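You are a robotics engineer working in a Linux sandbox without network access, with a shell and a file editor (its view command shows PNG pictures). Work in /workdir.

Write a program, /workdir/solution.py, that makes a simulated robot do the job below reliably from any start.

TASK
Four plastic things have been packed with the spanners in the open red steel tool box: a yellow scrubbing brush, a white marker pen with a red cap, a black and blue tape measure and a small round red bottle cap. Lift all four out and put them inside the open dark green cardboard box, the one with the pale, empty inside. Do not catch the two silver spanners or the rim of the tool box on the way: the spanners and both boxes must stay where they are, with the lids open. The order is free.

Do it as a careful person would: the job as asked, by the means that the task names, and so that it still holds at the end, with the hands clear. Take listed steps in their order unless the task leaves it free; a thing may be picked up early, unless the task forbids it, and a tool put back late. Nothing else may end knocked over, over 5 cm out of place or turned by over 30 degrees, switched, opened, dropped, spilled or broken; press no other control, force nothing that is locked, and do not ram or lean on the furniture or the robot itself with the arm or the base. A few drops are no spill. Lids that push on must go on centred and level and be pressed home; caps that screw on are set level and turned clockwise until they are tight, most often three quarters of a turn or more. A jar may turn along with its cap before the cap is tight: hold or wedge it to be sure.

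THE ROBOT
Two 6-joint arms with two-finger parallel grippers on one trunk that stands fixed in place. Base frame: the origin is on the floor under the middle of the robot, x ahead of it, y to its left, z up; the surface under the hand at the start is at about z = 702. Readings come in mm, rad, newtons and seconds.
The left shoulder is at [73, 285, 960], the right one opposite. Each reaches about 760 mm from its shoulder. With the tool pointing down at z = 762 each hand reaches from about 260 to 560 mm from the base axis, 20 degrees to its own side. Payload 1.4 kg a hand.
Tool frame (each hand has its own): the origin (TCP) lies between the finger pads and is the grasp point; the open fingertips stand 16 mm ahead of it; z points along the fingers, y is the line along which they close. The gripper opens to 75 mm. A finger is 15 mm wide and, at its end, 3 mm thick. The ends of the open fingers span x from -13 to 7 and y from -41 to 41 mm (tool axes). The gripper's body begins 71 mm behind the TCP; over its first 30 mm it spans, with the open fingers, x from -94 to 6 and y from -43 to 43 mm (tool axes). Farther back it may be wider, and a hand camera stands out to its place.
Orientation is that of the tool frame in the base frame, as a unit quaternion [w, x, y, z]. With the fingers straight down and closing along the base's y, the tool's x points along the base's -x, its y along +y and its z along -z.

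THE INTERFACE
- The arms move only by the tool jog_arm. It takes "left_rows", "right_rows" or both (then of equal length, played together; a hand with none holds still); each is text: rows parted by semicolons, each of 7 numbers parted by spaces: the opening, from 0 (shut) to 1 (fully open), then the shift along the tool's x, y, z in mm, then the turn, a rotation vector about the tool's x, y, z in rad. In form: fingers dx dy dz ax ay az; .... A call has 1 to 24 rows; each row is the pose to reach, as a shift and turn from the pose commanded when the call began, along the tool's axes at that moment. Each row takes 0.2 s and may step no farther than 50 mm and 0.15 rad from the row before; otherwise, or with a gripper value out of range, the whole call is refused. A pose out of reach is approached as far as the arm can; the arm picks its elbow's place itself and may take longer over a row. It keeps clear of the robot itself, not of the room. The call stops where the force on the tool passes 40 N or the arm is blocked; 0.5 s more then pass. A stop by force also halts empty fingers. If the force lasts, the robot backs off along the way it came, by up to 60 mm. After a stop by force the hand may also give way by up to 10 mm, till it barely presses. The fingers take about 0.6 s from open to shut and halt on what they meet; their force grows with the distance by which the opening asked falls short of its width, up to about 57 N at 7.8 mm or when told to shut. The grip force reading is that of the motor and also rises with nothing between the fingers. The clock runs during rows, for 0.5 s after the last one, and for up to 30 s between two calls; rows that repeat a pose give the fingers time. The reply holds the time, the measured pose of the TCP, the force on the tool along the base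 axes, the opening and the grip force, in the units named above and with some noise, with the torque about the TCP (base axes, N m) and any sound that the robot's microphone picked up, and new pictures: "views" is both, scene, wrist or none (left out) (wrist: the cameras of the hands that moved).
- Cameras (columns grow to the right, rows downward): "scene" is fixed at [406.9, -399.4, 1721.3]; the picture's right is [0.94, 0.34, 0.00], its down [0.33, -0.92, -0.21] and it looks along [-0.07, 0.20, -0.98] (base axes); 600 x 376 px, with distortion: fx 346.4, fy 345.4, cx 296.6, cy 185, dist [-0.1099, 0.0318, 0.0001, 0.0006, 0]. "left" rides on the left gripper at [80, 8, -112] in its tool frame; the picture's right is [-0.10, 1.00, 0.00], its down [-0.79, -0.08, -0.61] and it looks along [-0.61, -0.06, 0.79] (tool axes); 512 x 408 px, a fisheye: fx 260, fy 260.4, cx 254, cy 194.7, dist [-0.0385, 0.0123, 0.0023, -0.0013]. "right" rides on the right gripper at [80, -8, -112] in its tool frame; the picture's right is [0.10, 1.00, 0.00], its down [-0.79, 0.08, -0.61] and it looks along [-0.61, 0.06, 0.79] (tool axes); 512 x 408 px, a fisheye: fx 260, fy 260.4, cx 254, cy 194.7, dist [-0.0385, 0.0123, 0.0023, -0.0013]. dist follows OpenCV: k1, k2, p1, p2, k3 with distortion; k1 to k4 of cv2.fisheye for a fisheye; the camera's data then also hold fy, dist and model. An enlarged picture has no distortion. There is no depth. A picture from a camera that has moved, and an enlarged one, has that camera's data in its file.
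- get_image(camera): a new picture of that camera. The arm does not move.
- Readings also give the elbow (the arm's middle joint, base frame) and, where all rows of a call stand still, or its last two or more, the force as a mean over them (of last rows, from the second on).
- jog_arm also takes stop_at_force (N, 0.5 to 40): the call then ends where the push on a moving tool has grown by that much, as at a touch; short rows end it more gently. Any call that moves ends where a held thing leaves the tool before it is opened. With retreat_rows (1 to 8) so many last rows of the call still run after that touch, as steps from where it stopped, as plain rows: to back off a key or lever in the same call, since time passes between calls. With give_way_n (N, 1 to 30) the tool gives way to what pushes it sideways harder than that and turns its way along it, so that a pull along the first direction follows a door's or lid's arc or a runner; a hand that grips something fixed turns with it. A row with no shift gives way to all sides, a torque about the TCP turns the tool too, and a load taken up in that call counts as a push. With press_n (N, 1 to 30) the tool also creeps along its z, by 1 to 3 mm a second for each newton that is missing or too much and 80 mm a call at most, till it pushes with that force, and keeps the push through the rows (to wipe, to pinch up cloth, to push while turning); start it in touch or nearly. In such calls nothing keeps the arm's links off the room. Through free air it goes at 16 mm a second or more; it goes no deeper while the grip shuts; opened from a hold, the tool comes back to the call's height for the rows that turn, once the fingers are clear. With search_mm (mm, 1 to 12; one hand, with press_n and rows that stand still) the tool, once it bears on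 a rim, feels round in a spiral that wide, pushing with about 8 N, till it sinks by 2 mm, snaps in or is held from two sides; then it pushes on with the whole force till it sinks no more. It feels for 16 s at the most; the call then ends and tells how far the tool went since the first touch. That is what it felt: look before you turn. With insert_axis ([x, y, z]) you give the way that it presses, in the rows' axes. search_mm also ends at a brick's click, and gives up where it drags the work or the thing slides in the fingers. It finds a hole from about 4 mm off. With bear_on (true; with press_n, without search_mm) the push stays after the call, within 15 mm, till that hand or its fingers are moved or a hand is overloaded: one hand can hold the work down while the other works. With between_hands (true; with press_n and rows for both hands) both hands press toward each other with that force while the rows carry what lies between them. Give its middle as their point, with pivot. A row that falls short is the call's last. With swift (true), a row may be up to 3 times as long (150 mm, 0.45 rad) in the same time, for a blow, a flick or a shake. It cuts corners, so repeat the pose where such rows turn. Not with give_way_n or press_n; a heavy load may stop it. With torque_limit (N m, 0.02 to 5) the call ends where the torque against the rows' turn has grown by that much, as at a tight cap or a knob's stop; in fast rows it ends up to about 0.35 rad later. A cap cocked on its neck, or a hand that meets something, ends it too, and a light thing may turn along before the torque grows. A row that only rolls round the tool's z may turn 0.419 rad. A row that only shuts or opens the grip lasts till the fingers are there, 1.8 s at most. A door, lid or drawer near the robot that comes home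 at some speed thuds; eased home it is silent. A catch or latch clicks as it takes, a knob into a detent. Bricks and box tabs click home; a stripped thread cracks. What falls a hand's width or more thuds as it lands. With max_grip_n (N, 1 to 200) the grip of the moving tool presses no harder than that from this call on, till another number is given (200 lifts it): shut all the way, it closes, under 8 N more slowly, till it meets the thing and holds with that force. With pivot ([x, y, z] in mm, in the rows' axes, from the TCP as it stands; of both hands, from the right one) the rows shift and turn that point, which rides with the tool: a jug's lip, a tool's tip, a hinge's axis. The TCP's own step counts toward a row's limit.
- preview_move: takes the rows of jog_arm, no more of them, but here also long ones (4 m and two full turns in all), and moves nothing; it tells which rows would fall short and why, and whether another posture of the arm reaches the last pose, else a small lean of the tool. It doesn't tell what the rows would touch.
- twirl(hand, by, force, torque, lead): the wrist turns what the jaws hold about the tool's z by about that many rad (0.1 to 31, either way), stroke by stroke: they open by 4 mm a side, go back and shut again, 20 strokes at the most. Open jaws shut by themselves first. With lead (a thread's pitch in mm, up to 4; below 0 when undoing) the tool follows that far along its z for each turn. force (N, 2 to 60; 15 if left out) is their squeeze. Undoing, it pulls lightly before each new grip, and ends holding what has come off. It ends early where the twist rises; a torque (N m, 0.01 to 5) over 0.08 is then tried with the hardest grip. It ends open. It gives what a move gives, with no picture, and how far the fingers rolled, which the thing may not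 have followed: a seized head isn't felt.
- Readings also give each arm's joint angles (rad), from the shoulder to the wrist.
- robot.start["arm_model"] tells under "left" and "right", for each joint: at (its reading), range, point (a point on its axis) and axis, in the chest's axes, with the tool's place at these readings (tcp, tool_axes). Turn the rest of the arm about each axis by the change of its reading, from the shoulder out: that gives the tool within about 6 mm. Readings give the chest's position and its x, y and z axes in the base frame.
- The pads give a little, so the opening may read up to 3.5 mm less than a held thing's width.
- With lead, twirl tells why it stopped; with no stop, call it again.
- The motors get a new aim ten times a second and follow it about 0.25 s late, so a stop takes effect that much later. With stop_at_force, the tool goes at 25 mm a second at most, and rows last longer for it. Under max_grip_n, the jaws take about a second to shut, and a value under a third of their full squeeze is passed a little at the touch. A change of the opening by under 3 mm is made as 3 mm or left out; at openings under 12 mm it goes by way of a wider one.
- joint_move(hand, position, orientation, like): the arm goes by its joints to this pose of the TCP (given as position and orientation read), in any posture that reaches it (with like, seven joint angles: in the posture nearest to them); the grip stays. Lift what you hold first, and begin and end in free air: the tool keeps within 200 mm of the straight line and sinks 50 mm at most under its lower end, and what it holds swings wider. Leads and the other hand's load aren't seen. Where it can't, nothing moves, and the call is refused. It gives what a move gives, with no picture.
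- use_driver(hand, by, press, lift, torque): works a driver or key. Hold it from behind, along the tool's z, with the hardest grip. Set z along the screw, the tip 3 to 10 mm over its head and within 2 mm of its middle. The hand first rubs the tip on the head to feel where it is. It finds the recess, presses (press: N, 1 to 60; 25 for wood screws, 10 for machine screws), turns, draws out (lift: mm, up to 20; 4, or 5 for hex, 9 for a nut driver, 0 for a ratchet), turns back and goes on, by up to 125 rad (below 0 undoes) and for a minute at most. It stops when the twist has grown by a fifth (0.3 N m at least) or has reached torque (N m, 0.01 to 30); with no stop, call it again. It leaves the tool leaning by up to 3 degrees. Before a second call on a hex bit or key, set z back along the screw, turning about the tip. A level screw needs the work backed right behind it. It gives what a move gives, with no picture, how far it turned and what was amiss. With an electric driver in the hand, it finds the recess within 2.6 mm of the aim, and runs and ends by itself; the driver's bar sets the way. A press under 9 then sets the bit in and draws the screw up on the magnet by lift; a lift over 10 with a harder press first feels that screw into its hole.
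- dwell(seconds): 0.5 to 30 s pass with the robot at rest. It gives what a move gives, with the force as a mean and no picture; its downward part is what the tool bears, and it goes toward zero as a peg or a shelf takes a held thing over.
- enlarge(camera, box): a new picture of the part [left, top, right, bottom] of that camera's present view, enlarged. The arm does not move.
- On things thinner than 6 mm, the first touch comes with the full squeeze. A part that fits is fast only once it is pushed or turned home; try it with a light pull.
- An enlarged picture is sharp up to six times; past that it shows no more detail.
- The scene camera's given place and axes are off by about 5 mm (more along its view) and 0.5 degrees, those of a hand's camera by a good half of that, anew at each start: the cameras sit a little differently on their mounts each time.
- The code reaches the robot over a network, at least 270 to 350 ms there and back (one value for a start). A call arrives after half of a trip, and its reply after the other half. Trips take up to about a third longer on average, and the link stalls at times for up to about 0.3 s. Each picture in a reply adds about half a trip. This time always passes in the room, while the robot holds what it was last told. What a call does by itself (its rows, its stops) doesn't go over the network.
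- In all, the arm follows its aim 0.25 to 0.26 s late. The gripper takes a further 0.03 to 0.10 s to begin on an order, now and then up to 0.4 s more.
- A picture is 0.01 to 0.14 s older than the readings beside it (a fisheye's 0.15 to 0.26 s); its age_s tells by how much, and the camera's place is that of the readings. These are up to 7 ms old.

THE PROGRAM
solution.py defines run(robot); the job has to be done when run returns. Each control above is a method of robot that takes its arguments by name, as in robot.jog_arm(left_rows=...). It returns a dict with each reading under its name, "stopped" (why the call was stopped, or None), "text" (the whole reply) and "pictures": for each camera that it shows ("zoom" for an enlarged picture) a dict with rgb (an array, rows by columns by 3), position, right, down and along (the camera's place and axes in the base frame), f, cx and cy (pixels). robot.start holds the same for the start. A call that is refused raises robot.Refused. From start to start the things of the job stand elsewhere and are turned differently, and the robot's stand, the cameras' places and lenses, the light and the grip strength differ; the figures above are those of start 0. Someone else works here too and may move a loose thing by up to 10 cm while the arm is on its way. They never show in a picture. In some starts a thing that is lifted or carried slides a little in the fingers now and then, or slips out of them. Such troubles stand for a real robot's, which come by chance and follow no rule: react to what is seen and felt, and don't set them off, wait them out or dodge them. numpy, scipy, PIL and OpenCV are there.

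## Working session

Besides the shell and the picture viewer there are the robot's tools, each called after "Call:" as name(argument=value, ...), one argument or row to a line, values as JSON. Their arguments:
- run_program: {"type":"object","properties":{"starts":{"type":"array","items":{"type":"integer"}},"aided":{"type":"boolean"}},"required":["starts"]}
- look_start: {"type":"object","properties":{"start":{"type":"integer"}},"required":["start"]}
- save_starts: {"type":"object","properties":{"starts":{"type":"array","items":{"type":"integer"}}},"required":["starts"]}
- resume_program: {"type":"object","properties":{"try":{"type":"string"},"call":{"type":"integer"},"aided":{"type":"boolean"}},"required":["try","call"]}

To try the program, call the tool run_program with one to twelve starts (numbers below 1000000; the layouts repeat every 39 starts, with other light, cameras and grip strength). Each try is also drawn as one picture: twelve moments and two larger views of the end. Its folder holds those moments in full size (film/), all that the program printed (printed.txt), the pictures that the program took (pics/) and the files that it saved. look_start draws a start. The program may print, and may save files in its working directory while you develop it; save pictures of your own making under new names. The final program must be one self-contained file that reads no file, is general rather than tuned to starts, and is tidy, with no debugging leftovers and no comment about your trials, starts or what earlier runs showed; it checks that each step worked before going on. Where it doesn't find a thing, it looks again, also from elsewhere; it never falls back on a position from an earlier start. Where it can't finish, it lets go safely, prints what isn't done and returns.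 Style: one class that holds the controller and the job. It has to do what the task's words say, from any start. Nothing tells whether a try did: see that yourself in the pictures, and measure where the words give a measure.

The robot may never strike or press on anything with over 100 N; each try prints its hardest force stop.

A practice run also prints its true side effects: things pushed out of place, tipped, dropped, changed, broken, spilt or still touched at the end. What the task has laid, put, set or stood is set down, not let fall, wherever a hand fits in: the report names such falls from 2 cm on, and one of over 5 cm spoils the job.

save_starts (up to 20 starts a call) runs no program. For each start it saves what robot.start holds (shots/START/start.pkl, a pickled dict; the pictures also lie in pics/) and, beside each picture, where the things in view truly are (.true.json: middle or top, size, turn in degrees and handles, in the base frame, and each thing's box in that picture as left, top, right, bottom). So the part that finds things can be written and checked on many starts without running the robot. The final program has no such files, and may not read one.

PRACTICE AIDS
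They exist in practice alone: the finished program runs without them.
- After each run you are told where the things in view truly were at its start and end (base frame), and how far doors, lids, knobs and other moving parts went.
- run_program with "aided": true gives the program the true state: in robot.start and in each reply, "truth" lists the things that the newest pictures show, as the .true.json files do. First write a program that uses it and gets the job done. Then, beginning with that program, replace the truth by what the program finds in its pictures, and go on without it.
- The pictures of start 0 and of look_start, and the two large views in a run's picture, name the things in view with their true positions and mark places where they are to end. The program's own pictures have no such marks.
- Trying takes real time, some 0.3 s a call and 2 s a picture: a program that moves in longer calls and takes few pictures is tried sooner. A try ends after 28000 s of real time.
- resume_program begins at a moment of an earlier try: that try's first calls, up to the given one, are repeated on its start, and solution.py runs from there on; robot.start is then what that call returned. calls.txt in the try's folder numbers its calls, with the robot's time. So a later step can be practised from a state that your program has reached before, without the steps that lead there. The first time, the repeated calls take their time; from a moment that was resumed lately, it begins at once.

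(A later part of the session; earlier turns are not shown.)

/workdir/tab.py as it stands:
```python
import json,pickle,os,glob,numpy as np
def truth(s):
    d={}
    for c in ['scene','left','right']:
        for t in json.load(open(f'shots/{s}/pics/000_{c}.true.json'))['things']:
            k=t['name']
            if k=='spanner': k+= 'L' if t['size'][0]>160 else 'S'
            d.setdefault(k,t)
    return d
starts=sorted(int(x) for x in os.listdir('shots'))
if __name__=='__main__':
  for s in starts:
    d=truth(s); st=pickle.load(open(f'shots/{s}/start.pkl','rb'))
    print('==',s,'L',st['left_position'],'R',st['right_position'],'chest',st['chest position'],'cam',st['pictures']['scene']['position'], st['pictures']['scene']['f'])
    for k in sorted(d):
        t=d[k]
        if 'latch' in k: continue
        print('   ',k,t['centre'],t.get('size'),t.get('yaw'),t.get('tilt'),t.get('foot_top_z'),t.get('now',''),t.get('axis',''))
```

View /workdir/v/a.png

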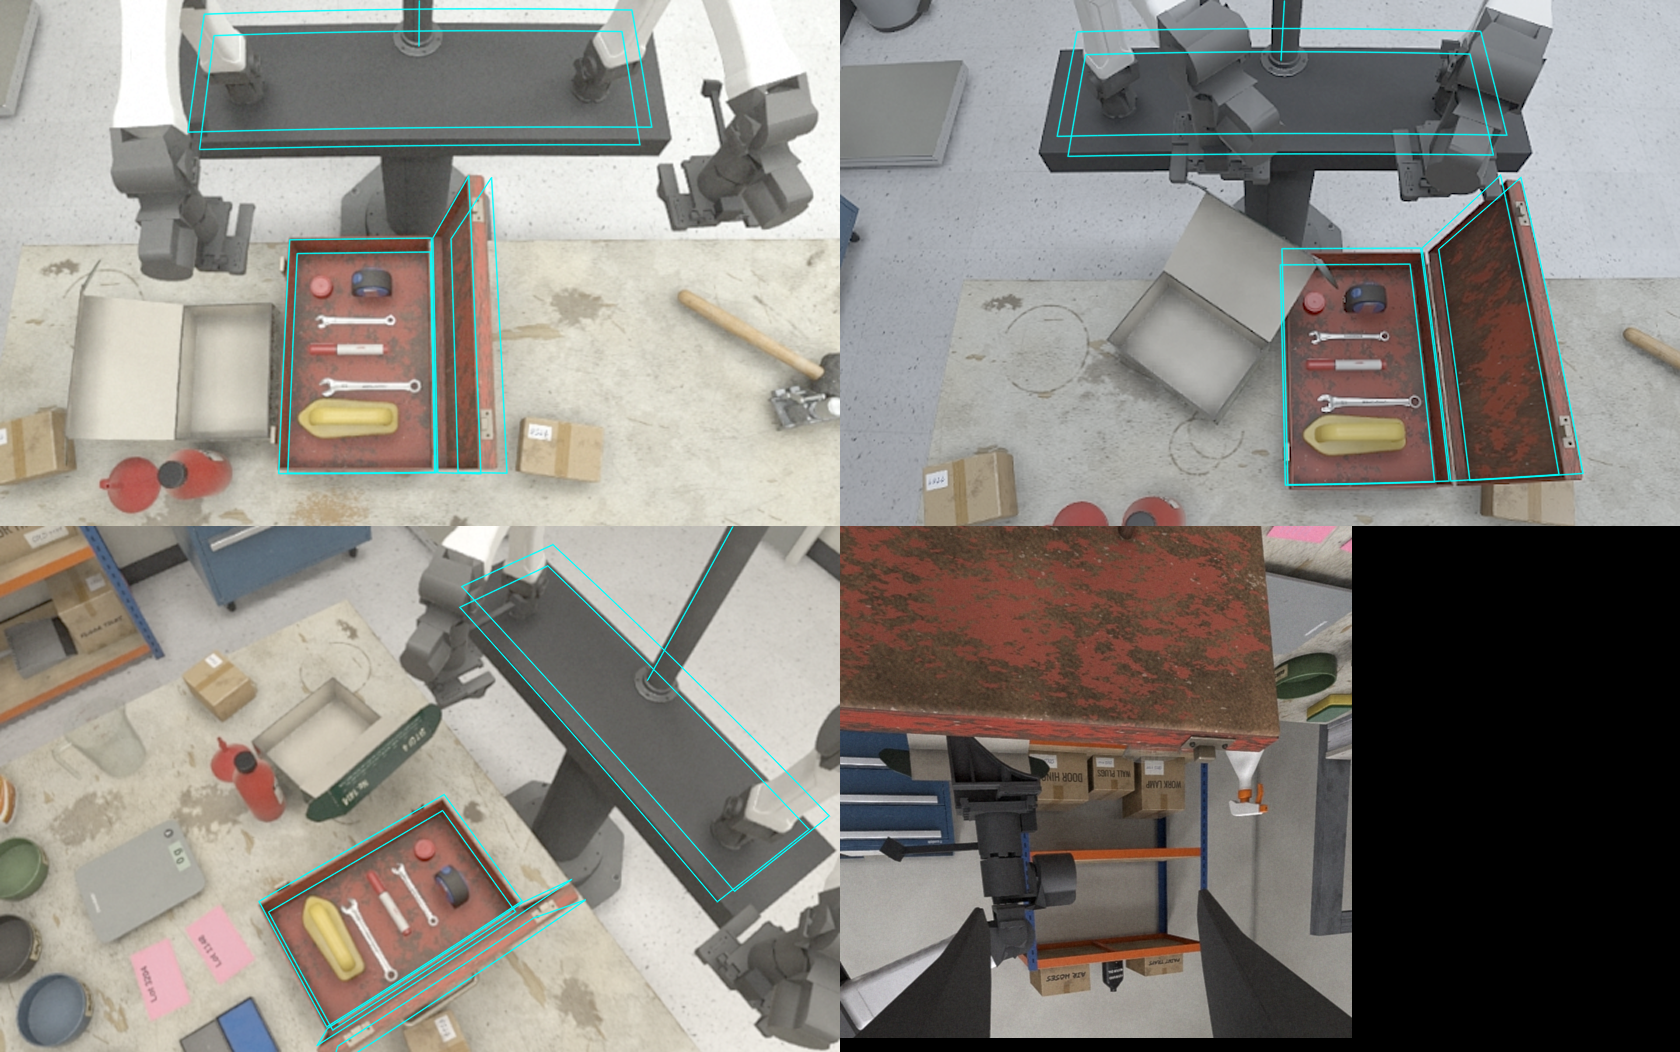

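```bash
cd /workdir
mkdir -p src; cat > src/a_geom.py <<'E'
"""Move the four plastic things from the red tool box into the green cardboard box.

The scene camera maps the bench. Each hand picture is matched against that map, which tells where the hand
truly is. Grasps, places and paths are chosen for the room they leave round the arm, and each step is checked.
Units are mm and rad; poses are 4 x 4 matrices in the base frame.
"""
from itertools import product
from types import SimpleNamespace as Record

import cv2
import numpy as np
from scipy.optimize import least_squares
from scipy.spatial import ConvexHull
from scipy.spatial.transform import Rotation

DEG = np.pi / 180
BENCH, FLOOR = 702.0, 705.0     # heights of the bench and of the floor of either box


# ---------------------------------------------------------------------------------------------------- poses

def turn(axis, angle):
    angle = np.asarray(angle, float)
    i, j = (axis + 1) % 3, (axis + 2) % 3
    T = np.zeros(angle.shape + (4, 4))
    T[..., axis, axis] = T[..., 3, 3] = 1
    T[..., i, i] = T[..., j, j] = np.cos(angle)
    T[..., j, i] = np.sin(angle)
    T[..., i, j] = -T[..., j, i]
    return T


def shift(x=0.0, y=0.0, z=0.0):
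    T = np.zeros(np.broadcast(x, y, z).shape + (4, 4)) + np.eye(4)
    T[..., 0, 3], T[..., 1, 3], T[..., 2, 3] = x, y, z
    return T


def planar(x, y, yaw, z=0.0):
    return shift(x, y, z) @ turn(2, yaw)


def inverse(T):
    return np.linalg.inv(T)


def apply(T, points):
    return np.asarray(points)[..., :3] @ T[..., :3, :3].swapaxes(-1, -2) + T[..., None, :3, 3]


def twist_of(T):
    return np.r_[T[:3, 3], Rotation.from_matrix(T[:3, :3]).as_rotvec()]


def pose_of(twist):
    T = shift(*twist[:3])
    T[:3, :3] = cv2.Rodrigues(np.array(twist[3:], float))[0]
    return T


def yaw_of(T):
    return np.arctan2(T[..., 1, 0], T[..., 0, 0])


def grid(*axes):
    return np.array(list(product(*axes)), float).T


# ------------------------------------------------------------------------------------------------- the arms

HANDS = ('right', 'left')
SIDE = {'right': 1, 'left': -1}
LIMITS = np.array([[-2.4, 2.4], [-1.3, 2.0], [0.5, 3.0], [-1.53, 1.53], [0.4, 2.74], [-2.05, 2.05]])
LEVER = np.array([450.0, 450.0, 350.0, 250.0, 200.0, 130.0])    # how far the hand sweeps per rad of each joint
PARKED = np.array([-1.2, -0.35, 1.75, 1.35, np.pi / 2, 0.0])
DOWN = turn(1, np.pi)
FLANGE = turn(1, np.pi / 2) @ shift(44, 0, 166.3)
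FULL_OPENING = 75.0
TIP = 16.0


def link_poses(hand, q):
    """Poses of upper arm, forearm, the two wrist links and the tool."""
    s, q = SIDE[hand], np.moveaxis(np.asarray(q, float), -1, 0)
    upper = shift(60, -300 * s, 960) @ turn(2, s * q[0]) @ shift(20) @ turn(1, q[1])
    fore = upper @ shift(z=264) @ turn(1, q[2] - np.pi / 2)
    wrist = fore @ shift(245, 0, 60) @ turn(1, q[3])
    knuckle = wrist @ shift(74) @ turn(2, s * (np.pi / 2 - q[4]))
    return upper, fore, wrist, knuckle, knuckle @ turn(0, s * q[5]) @ FLANGE


def tool_pose(hand, q):
    return link_poses(hand, q)[-1]


def joints_for(hand, T):
    """Elbow-up joint angles for tool poses; a pose beyond reach comes out with the elbow straight."""
    s = SIDE[hand]
    W = shift(-60, 300 * s, -960) @ T @ inverse(FLANGE)
    azimuth = np.arctan2(W[..., 1, 3], W[..., 0, 3])
    W = turn(2, -azimuth) @ W
    pitch = np.arctan2(-W[..., 2, 0], W[..., 0, 0])
    out, up = W[..., 0, 3] - 20 - 74 * np.cos(pitch), W[..., 2, 3] + 74 * np.sin(pitch)
    a, b = 264.0, np.hypot(245, 60)
    bend = np.arccos(np.clip((out ** 2 + up ** 2 - a * a - b * b) / (2 * a * b), -1, 1))
    shoulder = np.arctan2(out, up) - np.arctan2(b * np.sin(bend), a + b * np.cos(bend))
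    elbow = bend + np.arctan2(60, 245)
    return np.stack([s * azimuth, shoulder, elbow, pitch - shoulder - elbow + np.pi / 2,
                     np.pi / 2 - s * np.arcsin(np.clip(W[..., 1, 0], -1, 1)),
                     s * np.arctan2(-W[..., 1, 2], W[..., 1, 1])], -1)


def beads(radius, *corners, gap=12.0):
    """Balls (x, y, z, radius) strung along a line through the corners."""
    corners = np.array(corners, float)
    points = [corners[:1]] + [np.linspace(a, b, int(np.linalg.norm(b - a) / gap + 1.9))[1:]
                              for a, b in zip(corners[:-1], corners[1:])]
    points = np.vstack(points)
    return np.c_[points, np.full(len(points), radius)]


def hand_balls(hand, opening):
    """Fingertips, rest of the fingers, gripper body and camera as balls in the tool frame."""
    def both(*strings):
        balls = np.vstack(strings) + [0, opening / 2, 0, 0]
        return np.vstack([balls, balls * [1, -1, 1, 1]])
    tips = both(beads(1.5, (4.5, 8, -12), (4.5, 1.5, 14.5), (-4, 1.5, 14.5), (-26, 3, -12), gap=7),
                beads(1.5, (4.5, 1.5, 4), (4.5, 1.5, -8)))
    fingers = both(beads(3, (3, 9, -21), (3, 23, -52), (-91, 23, -53), (-62, 8, -41), (-35, 3, -21)),
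                   beads(3, (3, 23, -63), (-91, 23, -63), gap=16), beads(3, (-20, 7, -20), (-22, 17, -42)),
                   beads(3, (3, 3, -22), (3, 3, -52)), beads(3, (-91, 3, -53), (-91, 12, -53)))
    rail = [(1, -38), (1, 38), (-89, 38), (-89, -38), (1, -38)]
    body = np.vstack([beads(5, *[(x, y, z) for x, y in rail], gap=16) for z in (-68, -81)]
                     + [beads(29, (-44, 0, -95), (-44, 0, -170), gap=15), beads(14, (-83, 0, -86), (-83, 0, -98))])
    y = -8 * SIDE[hand]
    return [tips, fingers, body, np.vstack([beads(7, (-12, 0, -122), (70, y, -122)), [[88, y, -122, 19]]])]


LINK_BALLS = [beads(44, (0, 0, 60), (0, 0, 264), gap=35),
              np.vstack([beads(37, (10, 0, 55), (215, 0, 60), gap=25), [[0, 0, 0, 52]]]),
              np.array([[0, 0, 0, 44], [22, 0, 18, 42], [42, 0, 42, 36]], float),
              np.array([[0, 0, 10, 33], [0, 0, 28, 35], [0, 0, 46, 37]], float)]


# --------------------------------------------------------------------------------------- room between things

FAR = 60.0      # gaps wider than this are all alike


def solid(T, low, high, pad=0.0, tag='', round_=False):
    """A block (or upright cylinder) that spans low to high in the frame T, thickened by pad."""
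    low, high = np.array(low, float), np.array(high, float)
    return Record(frame=inverse(T @ shift(*(low + high) / 2)), half=(high - low) / 2, pad=pad, tag=tag, round=round_)


def gaps(groups, solids):
    """Gap of each group of balls, given as (poses, balls), to each solid: an array of poses x groups x solids."""
    frames = np.array([s.frame for s in solids], np.float32)
    half = np.array([s.half for s in solids], np.float32)
    pad = np.array([s.pad for s in solids], np.float32)
    round_ = np.array([s.round for s in solids])
    result = np.full((len(groups[0][0]), len(groups), len(solids)), FAR, np.float32)
    for g, (poses, balls) in enumerate(groups):
        poses, balls = poses.astype(np.float32), balls.astype(np.float32)
        middle = np.append((balls[:, :3].min(0) + balls[:, :3].max(0)) / 2, np.float32(1))
        span = (np.linalg.norm(balls[:, :3] - middle[:3], axis=1) + balls[:, 3]).max()
        rough = ((poses @ middle) @ frames[:, :3].reshape(-1, 4).T).reshape(len(poses), -1, 3)
        rough = np.maximum(np.abs(rough) - half, 0)
        near = np.argwhere(np.einsum('psi,psi->ps', rough, rough) < (span + pad + FAR) ** 2)
        columns = np.vstack([balls[:, :3].T, np.ones(len(balls), np.float32)])
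        for p, s in (near[i:i + 1500].T for i in range(0, len(near), 1500)):
            d = np.abs((frames[s, :3] @ poses[p]).reshape(-1, 4) @ columns).reshape(len(p), 3, -1)
            discs = round_[s]
            if discs.any():
                d[discs, 0], d[discs, 1] = np.hypot(d[discs, 0], d[discs, 1]), 0
            d -= half[s][:, :, None]
            inside = np.minimum(d.max(1), 0)
            np.maximum(d, 0, out=d)
            distance = np.sqrt(np.einsum('pik,pik->pk', d, d)) + inside - balls[:, 3]
            result[p, g, s] = np.minimum(distance.min(1) - pad[s], FAR)
    return result


def risk(gap, scale=15.0):
    """Cost of a gap: about 1 at the given scale, rising fast below it."""
    floor = scale / 4
    return (scale / np.maximum(gap, floor)) ** 2 - (scale / FAR) ** 2 + 4 * np.maximum(floor - gap, 0)


# ---------------------------------------------------------------------------------- shapes of boxes and things

STEEL_HALF, STEEL_RIM = (192.5, 121.5), 778.0
STEEL_LID = shift(0, 124, STEEL_RIM) @ turn(0, -100 * DEG)      # the lid lies along -y of this frame
CARD_HALF, CARD_RIM = (111.0, 76.0), 773.0
CARD_LID = shift(0, 76, 775) @ turn(0, -150 * DEG)


def walls(T, half, low, high, thick, tag, middle=0.0):
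    x, y = half
    T = T @ shift(y=middle)
    return [solid(T, (*a, low), (*b, high), tag=tag) for a, b in (
        ((-x, -y), (thick[0] - x, y)), ((x - thick[0], -y), (x, y)),
        ((-x, -y), (x, thick[1] - y)), ((-x, y - thick[1]), (x, y)))]


def steel_solids(T):
    lid = T @ STEEL_LID
    return (walls(T, STEEL_HALF, BENCH, STEEL_RIM, (4, 4), 'steel')
            + walls(lid, (194, 124), 0, 26, (5, 5), 'steel', -123)
            + [solid(lid, (-194, -247, 22), (194, 1, 27), tag='steel'),
               solid(lid, (-75, -140, 27), (75, -105, 65), tag='steel')]
            + [solid(lid, (x - 22, -257, 0), (x + 22, -247, 24), tag='steel') for x in (-140, 140)]
            + [solid(T, (x - 16, -135, 740), (x + 16, -122, 795), tag='steel') for x in (-140, 140)])


def card_solids(T):
    lid = T @ CARD_LID
    ears = [lid @ shift(s * 111, -153) @ turn(2, s * 15 * DEG) @ shift(s * 23) for s in (-1, 1)]
    return (walls(T, CARD_HALF, BENCH, CARD_RIM, (5, 2), 'card')
            + [solid(lid, (-112, -154, -1), (112, 0, 2), tag='card lid'),
               solid(lid, (-112, -155, -66), (112, -152, 0), tag='card lid')]
            + [solid(ear, (-23, -3, -62), (23, 3, -8), tag='card lid') for ear in ears])


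TRUNK = [solid(shift(), (-60, -415, 825), (172, 415, 893), tag='trunk'),
         solid(shift(), (-35, -35, 893), (35, 35, 1700), tag='trunk', round_=True)]


def loop(a, b, count=16):
    angle = np.arange(count) * 2 * np.pi / count
    return np.c_[a * np.cos(angle), b * np.sin(angle)]


def prism(outline, axis, *levels):
    """The outline repeated at these levels along the axis."""
    return np.vstack([np.insert(np.asarray(outline, float), axis, level, 1) for level in levels])


def rim(*corners):
    return beads(0, *[(x, y, 0) for x, y in corners + corners[:1]], gap=15)[:-1, :2]


def hold(point, axis, width, rolls=(0,), cost=0.0, skews=(0,)):
    """Where the pads go, along which line they close, and by how much the tool may be rolled or skewed off it."""
    return Record(point=np.array([point], float), axis=np.array(axis, float), width=width, rolls=rolls, cost=cost,
                  skews=skews)


def spanner(length, head):
    x = length / 2 - head / 2
    return Record(parts=[('white', prism(rim((-x, -5), (x, -5), (x, 5), (-x, 5)), 2, 2, 6)),
                         ('white', prism(loop(head * 0.35, head * 0.35, 8) - [x + head * 0.15, 0], 2, 0, 8)),
                         ('white', prism(loop(head / 2, head / 2, 8) + [x, 0], 2, 0, 8))],
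                  rests=[shift()], blocks=[(0, 1), (2,)])


BRUSH_BLOCK = rim((-81, -17), (-75, -23), (45, -31.5), (58, -26), (78, -8), (81.5, 0), (78, 8), (58, 26), (45, 31.5),
                  (-75, 23), (-81, 17))
TAPE_SIDE = rim((-35, 0), (35, 0), (36, 30), (31, 48), (24, 61), (13, 65), (0, 66), (-13, 64), (-24, 56), (-32, 44),
                (-36, 28))
LYING = [turn(0, 90 * DEG), turn(0, -90 * DEG)]

# parts: convex pieces with their colour; blocks: which parts share a collision block; rests: ways to lie still
SHAPES = {
    'tape measure': Record(
        parts=[('dark', prism(TAPE_SIDE, 1, -15, 15))], blocks=[(0,)], rests=[shift()] + LYING, force=45, yaw_step=45,
        holds=[hold((x, 0, 45), (0, 1, 0), 32, (-8, 0, 8), abs(x) / 25, (-24, -12, 0, 12, 24)) for x in (-13, 0, 13)]
        + [hold((0, 0, 33), (0, 0, 1), 66, cost=1)]),
    'marker pen': Record(
        parts=[('white', prism(loop(8.4, 8.4, 8), 0, *np.linspace(-60, 18, 6))),
               ('red', prism(loop(9.2, 9.2, 8), 0, *np.linspace(20, 67.5, 4))),
               ('red', prism(loop(7.5, 7.5, 8), 0, -67.5, -61))],
        blocks=[(0, 1, 2)], rests=[shift()], force=30, yaw_step=180,
        holds=[hold((x, 0, 0), (0, 1, 0), 16.5, (-12, -6, 0, 6, 12), abs(x) / 30, (-12, 0, 12))
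               for x in (-45, -25, -3, 35)]),
    'bottle cap': Record(
        parts=[('red', prism(loop(20, 20), 2, -11, 11))], blocks=[(0,)], rests=[shift(), LYING[0]], force=18,
        yaw_step=15,
        holds=[hold((0, 0, 0), (np.cos(a), np.sin(a), 0), 40, (-8, 0, 8)) for a in np.arange(12) * 15 * DEG]
        + [hold((0, 0, 0), (0, 0, 1), 22)]),
    'brush': Record(
        parts=[('yellow', prism(BRUSH_BLOCK, 2, 24, 37)), ('', prism(BRUSH_BLOCK * 0.9, 2, 0, 12)),
               ('yellow', np.vstack([prism(loop(13, 9.5, 8) + [0, 74], 0, *np.linspace(-52, 33, 5)),
                                     prism(loop(9, 12, 6) - [62, 0], 2, 66), prism(loop(9, 12, 6) + [46, 0], 2, 62)])),
               ('yellow', prism(loop(9, 12, 6) - [63, 0], 2, 38, 66)),
               ('yellow', prism(loop(9, 12, 6) + [50, 0], 2, 38, 62))],
        blocks=[(0, 1), (2, 3, 4)], rests=[shift(), turn(0, 112 * DEG), turn(0, -112 * DEG)], force=50, yaw_step=180,
        holds=[hold((3, 0, 73), (0, 1, 0), 26, (-45, -33, -22, -11, 0, 11, 22, 33, 45), 0, (-10, 0, 10)),
               hold((0, 0, 74), (0, 0, 1), 20, (-20, 0, 20), 1)]),
    'long spanner': spanner(174, 30),
    'short spanner': spanner(141, 23),
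    'bottle': Record(
        parts=[('red', np.vstack([prism(loop(36, 36), 2, 0, 135), prism(loop(18, 18), 2, 172)])),
               ('dark', prism(loop(19, 19), 2, 174, 194))], blocks=[(0, 1)], rests=[shift()]),
}
TO_MOVE = ('tape measure', 'marker pen', 'bottle cap', 'brush')
ROUND = ('bottle cap', 'bottle')


def corners_of(name):
    return np.vstack([points for _, points in SHAPES[name].parts])


def balls_of(name, T):
    points = apply(T, corners_of(name))
    return np.c_[points, np.ones(len(points))]


def thing_solids(name, T):
    shape = SHAPES[name]
    clouds = [np.vstack([shape.parts[i][1] for i in block]) for block in shape.blocks]
    return [solid(T, c.min(0), c.max(0), tag=name, round_=name in ROUND) for c in clouds]


def set_down(name, T, level):
    """The poses T, raised or lowered until the thing rests on that level."""
    return shift(z=level - apply(T, corners_of(name))[..., 2].min(-1)) @ T
E
cat > src/d_plan.py <<'E'

    # ------------------------------------------------------------------------------------------ room to move

    def surroundings(self, hand, without=()):
        """Everything that this arm must keep off, as solids."""
        solids = [solid(shift(), (-2000, -2000, 0), (2000, 2000, FLOOR), tag='floor')] + TRUNK
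        solids += steel_solids(self.steel) + (card_solids(self.card) if self.card is not None else [])
        for name, T in self.things.items():
            solids += thing_solids(name, T) if name not in without else []
        for T in self.bottles:
            solids += thing_solids('bottle', T)
        if hand is not None:
            other = HANDS[hand == 'right']
            upper, fore, _, _, tool = link_poses(other, self.joints(other))
            solids += [solid(upper, (0, 0, 0), (0, 0, 264), 50), solid(fore, (0, 0, 50), (245, 0, 50), 50),
                       solid(tool, (-90, -55, -250), (0, 55, 0), 20), solid(tool, (0, 0, -122), (90, 0, -122), 25)]
        return solids

    def room(self, hand, opening, solids, load=None, target=None, floor=6.0):
        """A function from joint angles to the gap left to each solid. load: balls that ride with the tool.
        Gaps that are narrow on purpose (to the floor, to the target) are credited with an allowance."""
        balls = hand_balls(hand, opening) + ([load] if load is not None else [])
        tags = np.array([s.tag for s in solids])
        allowance = np.zeros((4 + len(balls), len(solids)), np.float32)
        allowance[0, tags == 'trunk'] = FAR
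        allowance[4, tags == 'floor'] = floor
        allowance[4:6, tags == target] = 8
        allowance[8:, tags == 'floor'] = floor + 3
        allowance[8:, np.isin(tags, TO_MOVE + ('card',))] = 5

        def measure(q):
            links = link_poses(hand, np.atleast_2d(q))
            groups = list(zip(links, LINK_BALLS)) + [(links[-1], b) for b in balls]
            return np.minimum(gaps(groups, solids) + allowance, FAR).min(1)
        return measure

    def slack(self, hand, q):
        """How far these true joint angles are from the nearest limit of the readings."""
        q = q - self.arms[hand].error[:6]
        return np.minimum(q - LIMITS[:, 0], LIMITS[:, 1] - q).min(-1)

    def rate(self, hand, tools, room):
        """Joint angles for the tool poses and what it costs to stand there (infinite where it can't be done)."""
        q = joints_for(hand, tools)
        slack = self.slack(hand, q)
        cost = np.full(len(q), np.inf)
        able = slack > 0.06
        if able.any():
            gap = room(q[able])
            cost[able] = np.where(gap.min(1) > 5, risk(gap).sum(1) + (0.12 / slack[able]) ** 2, np.inf)
        return q, cost

    # --------------------------------------------------------------------------------------------------- paths

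    def way_out(self, hand, q, room):
        """Steps from a tight spot up into open space, by a beam search that keeps the gaps wide."""
        trails, costs = q[None, None], np.zeros(1)
        for _ in range(32):
            if room(trails[0, -1]).min() > 32:
                break
            parent = np.arange(240) % len(trails)
            step = self.random.normal(size=(240, 6)) * [4, 4, 3, 2 * DEG, 2 * DEG, 2.5 * DEG] + [0, 0, 7, 0, 0, 0]
            step[:len(trails)] = [0, 0, 9, 0, 0, 0]
            s = step.T
            tools = shift(*s[:3]) @ tool_pose(hand, trails[parent, -1]) @ turn(0, s[3]) @ turn(1, s[4]) @ turn(2, s[5])
            new = joints_for(hand, tools)
            slack = self.slack(hand, new)
            cost = (0.7 * costs[parent] + risk(room(new)).sum(1) + (0.08 / np.maximum(slack, 0.002)) ** 2
                    - 0.04 * s[2])
            best = np.argsort(cost)[:16]
            trails, costs = np.concatenate([trails[parent[best]], new[best, None]], 1), cost[best]
        return trails[0]

    def bridge(self, hand, start, goal, room):
        """A route between two open spots, by trees grown from both ends; None if none is found."""
        need = min(room(start).min() - 1, room(goal).min() - 1, 24)
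        trees = [[[start]], [[goal]]]

        def grow(tree, aim):
            route = min(tree, key=lambda r: np.linalg.norm((r[-1] - aim) * LEVER))
            line = resample([route[-1], aim], 14)[1:]
            free = np.cumprod((room(line).min(1) > need) & (self.slack(hand, line) > 0)).sum()
            tree += [route + [line[i]] for i in range(free - 1, -1, -5)]
            return route + [line[free - 1]] if free else route, free == len(line)

        for attempt in range(1500):
            side = attempt % 2
            spread = self.random.normal(size=6) * [0.4, 0.5, 0.4, 0.5, 0.4, 0.5] * self.random.uniform(0.2, 1.3)
            aim = start + self.random.uniform() * (goal - start) + spread - [0, 0.3, 0, 0.15, 0, 0]
            route = grow(trees[side], aim)[0] if attempt else [start]
            back, met = grow(trees[1 - side], route[-1])
            if met:
                return np.array(back + route[::-1] if side else route + back[::-1])
            need = max(need * 0.998, min(need, 8))
        return None

    def relax(self, hand, path, room, rounds, loaded=False):
        """Pull the path short and smooth while pushing it away from obstacles and joint limits."""
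        if loaded:
            footprints = [apply(T, grid((-x, x), (-y, y), (0,)).T)[:, :2]
                          for T, (x, y) in ((self.steel, STEEL_HALF), (self.card, CARD_HALF))]
            fence = ConvexHull(np.vstack(footprints)).equations
            up = tool_pose(hand, path[0])[2, :3]

        def field(q):
            cost = risk(room(q), 22).sum(1) + (0.08 / np.maximum(self.slack(hand, q), 0.01)) ** 2
            if loaded:      # carry over the boxes, and upright
                tools = tool_pose(hand, q)
                beyond = (tools[:, :2, 3] @ fence[:, :2].T + fence[:, 2]).max(1) + 40
                cost += (np.maximum(beyond, 0) / 35) ** 2 + 4 * (1 - tools[:, 2, :3] @ up)
            return cost

        def total(p):
            links = np.linalg.norm(np.diff(p, axis=0) * LEVER, axis=1)
            return field(p[1:-1]).sum() + (links ** 2).sum() / 200, room((p[1:] + p[:-1]) / 2).min()

        stride = 4.0
        for i in range(rounds):
            if i % 10 == 0:
                path = resample(path, 10)
                n = len(path) - 2
                if n < 1:
                    break
                second = 2 * np.eye(n) - np.eye(n, k=1) - np.eye(n, k=-1)
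                smoother = np.linalg.inv(second + 0.1 * np.eye(n))
                cost, tightest = total(path)
                stride = max(stride, 2.0)
            probes = path[1:-1, None] + np.vstack([np.zeros(6), np.diag(0.7 / LEVER)])
            values = field(probes.reshape(-1, 6)).reshape(n, 7)
            slope = (values[:, 1:] - values[:, :1]) / 0.7 - np.diff(path * LEVER, 2, axis=0) / 100
            slope /= np.maximum(np.linalg.norm(slope, axis=1, keepdims=True) / 0.4, 1)
            step = smoother @ slope
            trial = path.copy()
            trial[1:-1] -= stride * step / max(np.linalg.norm(step, axis=1).max(), 1e-6) / LEVER
            trial_cost, trial_tightest = total(trial)
            if trial_cost < cost and trial_tightest > min(tightest - 0.5, 6):
                path, cost, tightest, stride = trial, trial_cost, trial_tightest, min(stride * 1.4, 14)
            else:
                stride *= 0.5
        return path

    def route(self, hand, start, goal, room, loaded=False):
        """A clear path in true joint angles, or None."""
        ends = min(room(start).min(), room(goal).min())
        line = resample([start, goal], 5)
        if len(line) < 30 and room(line).min() > min(ends - 2, 8):
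            return self.relax(hand, line, room, 30)
        for _ in range(2):
            head, tail = self.way_out(hand, start, room), self.way_out(hand, goal, room)
            middle = self.bridge(hand, head[-1], tail[-1], room)
            if middle is not None:
                path = self.relax(hand, np.vstack([head, middle, tail[::-1]]), room, 100, loaded)
                if room(resample(path, 4)).min() > min(ends - 2, 5):
                    return path
        return None

    # ------------------------------------------------------------------------------------- grasps and places

    def grasps(self, name, T, hand, without=()):
        """The good ways for this hand to take the thing at T, best first."""
        solids = self.surroundings(None, tuple(without) + (name,)) + thing_solids(name, T)
        level = apply(T, corners_of(name))[:, 2].min()
        found = []
        for h in SHAPES[name].holds:
            axis = T[:3, :3] @ h.axis
            if abs(axis[2]) > 0.5:
                continue
            opening = min(h.width + 24, FULL_OPENING)
            flip, skew, roll, pitch = grid((-90, 90), h.skews, h.rolls, range(-50, 31, 10)) * DEG
            tools = turn(2, np.arctan2(axis[1], axis[0]) + flip + skew) @ DOWN @ turn(0, roll) @ turn(1, pitch)
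            tools = shift(*apply(T, h.point)[0]) @ tools @ shift(1, 0, -6)
            tips = hand_balls(hand, opening)[0]
            lowest = (apply(tools, tips)[..., 2] - tips[:, 3]).min(1)
            low_thing = apply(T, h.point)[0, 2] < level + 14
            tools = shift(z=np.where(low_thing | (lowest < level + 2), level + 2 - lowest, 0)) @ tools
            q, cost = self.rate(hand, tools, self.room(hand, opening, solids, target=name, floor=FAR))
            cost += (h.cost + (pitch / (40 * DEG)) ** 2 + (skew / (9 * DEG)) ** 2
                     + 2 * (roll / max(max(h.rolls) * DEG, 0.1)) ** 2)
            found += [Record(hand=hand, hold=h, opening=opening, tool=tools[i], q=q[i], cost=cost[i],
                             carried=inverse(tools[i]) @ T) for i in np.flatnonzero(np.isfinite(cost))]
        return sorted(found, key=lambda g: g.cost)

    def spots(self, name, T, box, half, solids, step=11.0):
        """Poses in which the thing, lying as it does at T, fits on the floor of a box, and what each costs."""
        lying = turn(2, -yaw_of(T)) @ T
        lying[:3, 3] = 0
        yaws = np.arange(0, 360, SHAPES[name].yaw_step) * DEG
        poses = []
        for yaw in yaws:
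            outline = apply(turn(2, yaw) @ lying, corners_of(name))[:, :2]
            low, high = 7 - np.array(half) - outline.min(0) + [3, 0], np.array(half) - 7 - outline.max(0) - [3, 0]
            if (low < high).all():
                x, y = grid(*[np.linspace(a, b, int((b - a) / s) + 2) for a, b, s in zip(low, high, (2 * step, step))])
                poses.append(box @ planar(x, y, yaw) @ lying)
        poses = set_down(name, np.concatenate(poses), FLOOR)
        gap = gaps([(poses, balls_of(name, shift()))], [s for s in solids if s.tag != 'floor'])[:, 0]
        return poses[gap.min(1) > 1], risk(gap + 5).sum(1)[gap.min(1) > 1]

    def placings(self, name, grasps, poses, costs, solids):
        """For each pose of the thing, the cheapest of the grasps that can set it down there."""
        best = {}
        for g in grasps:
            room = self.room(g.hand, g.hold.width + 12, solids, floor=FAR)
            for lean in (0, -10, 10):
                extra = g.cost + abs(lean) / 5
                todo = np.array([i for i in range(len(poses)) if i not in best or best[i].cost > costs[i] + extra + 0.5],
                                int)
                if len(todo):
                    things = set_down(name, poses[todo] @ inverse(g.carried) @ turn(1, lean * DEG) @ g.carried, FLOOR)
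                    tools = things @ inverse(g.carried)
                    q, cost = self.rate(g.hand, tools, room)
                    cost += costs[todo] + extra + 0.15 * np.abs(q - g.q).max(1)
                    for k in np.flatnonzero(np.isfinite(cost)):
                        if todo[k] not in best or cost[k] < best[todo[k]].cost:
                            best[todo[k]] = Record(grasp=g, thing=things[k], tool=tools[k], q=q[k], cost=cost[k])
        return sorted(best.values(), key=lambda p: p.cost)
E
cat > dev/t_grasp.py <<'E'
import sys,time; sys.path.insert(0,'.')
from tab import truth,starts
src=open('src/a_geom.py').read()+'''
def resample(path, step):
    path = np.asarray(path, float)
    length = np.r_[0, np.cumsum(np.linalg.norm(np.diff(path, axis=0) * LEVER, axis=1))]
    at = np.linspace(0, length[-1], int(length[-1] / step) + 2)
    return np.stack([np.interp(at, length, column) for column in path.T], 1)
class Job:
    def joints(self,hand): return PARKED
'''+open('src/d_plan.py').read()
exec(src)
NM={'tape measure':'tape measure','marker pen':'marker pen','bottle cap':'lid','brush':'scrubbing brush','long spanner':'spannerL','short spanner':'spannerS'}
def make(s):
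    T=truth(s); J=Job(); J.random=np.random.default_rng(0); J.arms={h:Record(error=np.zeros(9)) for h in HANDS}
    P=lambda t:planar(t['centre'][0],t['centre'][1],t['yaw']*DEG)
    J.steel=P(T['red tool box']);J.card=P(T['green brake pad box'])
    J.things={k:set_down(k,P(T[v]),FLOOR) for k,v in NM.items()}
    J.bottles=[set_down('bottle',P(T['fuel bottle cap']),BENCH)] if 'fuel bottle cap' in T else []
    return J
def desc(J,g,name,without):
    S=J.surroundings(None,tuple(without)+(name,)); gp=J.room(g.hand,g.opening,S,floor=FAR)(g.q)[0]
    z=g.tool[:3,2]
    return f'{g.hand[0]} {g.cost:4.1f} gap{gp.min():3.0f} {S[gp.argmin()].tag[:8]:8s} y{np.degrees(yaw_of(g.tool)):4.0f} t{np.degrees(np.arccos(-z[2])):3.0f} r{np.degrees(np.arcsin(g.tool[2,1])):3.0f}'
if __name__=='__main__':
  for s in starts:
    if s==9: continue
    J=make(s);t=time.time();out=[]
    for i,name in enumerate(TO_MOVE):
        G=[J.grasps(name,J.things[name],h,TO_MOVE[:i]) for h in HANDS]
        out.append(' '.join(f'{g[0].cost:4.1f}' if g else '  - ' for g in G))
        b=min([g[0] for g in G if g],key=lambda g:g.cost,default=None)
        out[-1]+=' '+(desc(J,b,name,TO_MOVE[:i])[6:] if b else '')
    print(s,' | '.join(out),f'{time.time()-t:.1f}s',flush=True)
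E
python3 dev/t_grasp.py
```

```text
0  1.2  1.2  gap 24 steel    y  90 t  0 r  0 |  2.2  7.9  gap 17 short sp y -90 t  0 r  0 |  4.1  5.7  gap 12 short sp y-120 t 10 r  0 |  1.5  7.2  gap 32 card lid y -88 t 15 r-11 0.9s
1  1.2  1.1  gap 25 steel    y  90 t  0 r  0 |  2.2  5.1  gap 17 short sp y -90 t  0 r  0 |  4.1  5.2  gap 12 short sp y-120 t 10 r  0 |  1.2  4.6  gap 49 steel    y -88 t 15 r-11 1.2s
2  1.6  1.1  gap 24 steel    y  90 t  0 r  0 |  3.7  5.3  gap 17 short sp y -90 t 30 r  0 |  6.3  5.4  gap 17 steel    y-136 t 13 r -8 |  2.7  6.1  gap 44 steel    y -78 t 37 r-22 0.8s
3  1.3  3.9  gap 24 steel    y -90 t 10 r  0 |  2.1   -   gap 17 short sp y -90 t  0 r  0 |  4.1 13.7  gap 12 short sp y-120 t 10 r  0 |  0.7   -   gap 47 steel    y -90 t  0 r  0 0.7s
4  1.2  1.4  gap 24 steel    y -90 t 10 r  0 |  2.2 24.0  gap 17 short sp y -90 t  0 r  0 |  4.1  6.6  gap 12 short sp y-120 t 10 r  0 |  1.8   -   gap 27 steel    y  92 t 15 r 11 0.8s
5  1.2  1.1  gap 24 steel    y  90 t  0 r  0 |  2.9  8.6  gap 17 short sp y -89 t 12 r -6 |  4.1  5.0  gap 12 short sp y-120 t 10 r  0 |  3.4 17.1  gap 29 steel    y -73 t 45 r-22 0.8s
6  1.2  1.1  gap 24 steel    y  90 t  0 r  0 |  2.7  5.0  gap 17 short sp y -90 t 10 r  0 |  4.1  4.3  gap 12 short sp y-120 t 10 r  0 |  2.7  5.7  gap 44 steel    y -78 t 37 r-22 0.9s
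7  1.3  1.1  gap 24 steel    y  90 t  0 r  0 |  3.4  5.5  gap 17 short sp y -88 t 21 r -6 |  4.3  4.3  gap 12 short sp y-120 t 10 r  0 |  4.5 10.7  gap 47 steel    y -73 t 43 r-33 0.7s
8  2.7  1.1  gap 24 steel    y  90 t  0 r  0 |  7.5  5.0  gap 18 short sp y -91 t 12 r -6 |  5.5  4.2  gap 12 short sp y-120 t 10 r  0 | 14.0  9.1  gap 40 steel    y -90 t 45 r-45 0.8s
10  1.2  1.1  gap 24 steel    y  90 t  0 r  0 |  2.1  6.1  gap 17 short sp y -90 t  0 r  0 |  4.1  5.7  gap 12 short sp y-120 t 10 r  0 |  1.0  4.3  gap 46 steel    y -90 t 20 r  0 1.1s
11  1.3  1.5  gap 24 steel    y -90 t 10 r  0 |  6.8 10.4  gap 17 short sp y 102 t  0 r  0 |  4.2  5.8  gap 12 short sp y-120 t 10 r  0 |  6.4 15.7  gap 14 card lid y -85 t 34 r-33 0.9s
12  1.2  2.2  gap 24 steel    y -90 t 10 r  0 |  2.2   -   gap 17 short sp y -90 t  0 r  0 |  4.2  8.0  gap 12 short sp y-120 t 10 r  0 |  1.6   -   gap 45 steel    y  90 t 11 r 11 1.4s
13  1.2  1.5  gap 24 steel    y -90 t 10 r  0 |  2.1 18.1  gap 17 short sp y -90 t  0 r  0 |  4.1  6.8  gap 12 short sp y-120 t 10 r  0 |  1.2 28.7  gap 49 steel    y -90 t 11 r-11 0.8s
14  1.2  1.2  gap 24 steel    y  90 t  0 r  0 |  2.3  8.2  gap 17 short sp y -90 t  0 r  0 |  4.1  5.9  gap 12 short sp y-120 t 10 r  0 |  4.1  8.8  gap 17 card lid y -80 t 11 r-11 1.4s
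15  1.2  1.1  gap 24 steel    y  90 t  0 r  0 |  2.3  7.1  gap 17 short sp y -90 t 10 r  0 |  4.1  4.8  gap 12 short sp y-120 t 10 r  0 |  2.3 11.4  gap 49 steel    y -82 t 29 r-22 1.1s
17  1.2  1.1  gap 24 steel    y  90 t  0 r  0 |  2.1  7.6  gap 17 short sp y -90 t  0 r  0 |  4.1  5.5  gap 12 short sp y-120 t 10 r  0 |  1.2  6.7  gap 49 steel    y -88 t 15 r-11 0.8s
18   -  35.2  gap  5 card lid y-102 t 10 r  0 |  8.8   -   gap 14 card lid y -76 t 21 r -6 |   -    -   |  3.4 11.1  gap 18 card lid y -78 t 37 r-22 0.7s
19  1.2  1.2  gap 24 steel    y  90 t  0 r  0 |  2.4 14.0  gap 17 short sp y -90 t  0 r  0 |  4.1  6.1  gap 12 short sp y-120 t 10 r  0 |  2.4 33.5  gap 28 card lid y -86 t 24 r-22 0.8s
20 18.0  1.1  gap 24 steel    y  90 t  0 r  0 | 16.4  2.3  gap 17 short sp y -90 t  0 r  0 |  8.9  4.1  gap 12 short sp y-120 t 10 r  0 |   -   3.6  gap 49 long spa y -90 t 33 r-33 0.8s
21  1.2  2.3  gap 24 steel    y -90 t 10 r  0 |  2.1   -   gap 17 short sp y -90 t  0 r  0 |  4.1  8.7  gap 12 short sp y-120 t 10 r  0 |  1.1   -   gap 49 steel    y -90 t 11 r-11 0.8s
22  1.3  1.2  gap 25 steel    y  90 t  0 r  0 |  2.4  6.6  gap 17 short sp y -90 t  0 r  0 |  4.1  6.2  gap 12 short sp y-120 t 10 r  0 |  1.5  5.0  gap 38 card lid y -92 t 15 r-11 1.0s
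23  1.3  2.1  gap 24 steel    y -90 t 10 r  0 |  2.1 19.4  gap 17 short sp y -90 t  0 r  0 |  4.1  8.0  gap 12 short sp y-120 t 10 r  0 |  0.8 19.7  gap 47 steel    y -90 t  0 r  0 0.9s
24  1.3  1.1  gap 24 steel    y  90 t  0 r  0 |  3.6  5.6  gap 17 short sp y -88 t 21 r -6 |  4.5  4.3  gap 12 short sp y-120 t 10 r  0 |  4.6 10.7  gap 47 steel    y -73 t 43 r-33 0.9s
25  4.8  1.1  gap 24 steel    y  90 t  0 r  0 | 11.0  6.2  gap 17 short sp y -92 t 16 r-12 | 10.2  4.5  gap 12 short sp y-120 t 10 r  0 |   -  10.0  gap 29 card lid y -90 t 45 r-45 0.7s
26 11.4 12.1  gap  9 card lid y-102 t 10 r  0 |  8.2   -   gap 15 card lid y -78 t 20 r  0 |   -    -   |  1.3 34.0  gap 37 card lid y -88 t 15 r-11 1.1s
27  1.3  1.1  gap 24 steel    y  90 t  0 r  0 |  3.4  5.5  gap 17 short sp y -88 t 21 r -6 |  4.3  4.3  gap 12 short sp y-120 t 10 r  0 |  4.4 10.7  gap 49 long spa y -79 t 38 r-33 0.8s
28   -    -   |  5.4 15.1  gap 15 steel    y -90 t 20 r  0 |   -    -   |  2.4  6.6  gap 43 card lid y -82 t 29 r-22 0.9s
29  1.1  1.3  gap 25 steel    y 135 t  0 r  0 |  4.4  3.7  gap 17 short sp y 135 t 10 r  0 |  4.2  5.7  gap 12 short sp y -75 t 10 r  0 |  8.6  1.1  gap 35 steel    y 135 t 20 r  0 0.7s
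30  1.2  1.1  gap 24 steel    y  90 t  0 r  0 |  2.9  8.6  gap 17 short sp y -89 t 12 r -6 |  4.1  5.0  gap 12 short sp y-120 t 10 r  0 |  3.4 17.1  gap 29 steel    y -73 t 45 r-22 1.0s
31  1.2  1.3  gap 24 steel    y -90 t 10 r  0 |  2.2 16.5  gap 17 short sp y -90 t  0 r  0 |  4.1  6.2  gap 12 short sp y-120 t 10 r  0 |  2.0   -   gap 49 steel    y -86 t 24 r-22 0.7s
32 12.7 10.2  gap  9 steel    y -90 t 10 r  0 |  6.8  2.9  gap 17 short sp y -90 t  0 r  0 |   -  22.2  gap  6 card lid y-138 t 21 r -8 |  5.2  2.1  gap 49 steel    y  86 t 24 r 22 1.2s
33   -  15.8  gap  5 card lid y -90 t 10 r  0 |   -   5.0  gap 17 short sp y  90 t  0 r  0 |   -    -   |   -   5.3  gap 23 card lid y -88 t 29 r-22 0.8s
34   -   1.1  gap 24 steel    y  90 t  0 r  0 |   -   2.7  gap 17 short sp y -90 t  6 r -6 |   -   4.1  gap 12 short sp y-120 t 10 r  0 |   -   3.6  gap 49 long spa y -90 t 33 r-33 1.0s
35  1.2  1.1  gap 24 steel    y  90 t  0 r  0 |  2.2  6.9  gap 17 short sp y -90 t  0 r  0 |  4.1  5.2  gap 12 short sp y-120 t 10 r  0 |  1.3  6.2  gap 49 steel    y -88 t 15 r-11 0.8s
36 17.5  2.4  gap 22 steel    y  90 t  0 r  0 |   -   5.7  gap 17 short sp y  90 t  6 r  6 |   -   8.5  gap 12 steel    y-153 t 21 r -8 |   -   4.1  gap 24 card lid y -98 t 29 r-22 0.8s
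37  1.4  1.4  gap 24 steel    y  90 t  0 r  0 |  4.0 18.0  gap 18 short sp y -91 t 12 r -6 |  5.0  7.0  gap 17 steel    y-136 t 13 r -8 |  2.7 26.1  gap 24 card lid y -94 t 24 r-22 0.8s
38 13.2  6.8  gap 17 steel    y-102 t  0 r  0 |  7.3  3.3  gap 17 short sp y  90 t 10 r  0 |   -   7.4  gap 16 steel    y-138 t 21 r -8 |  4.1  2.2  gap 42 steel    y  86 t 24 r 22 0.9s
55   -  26.6  gap  6 card lid y-114 t 10 r  0 | 12.7 17.7  gap 12 card lid y -74 t 23 r-12 |   -    -   |  6.7 12.6  gap 15 card lid y -76 t 53 r-22 0.7s
```

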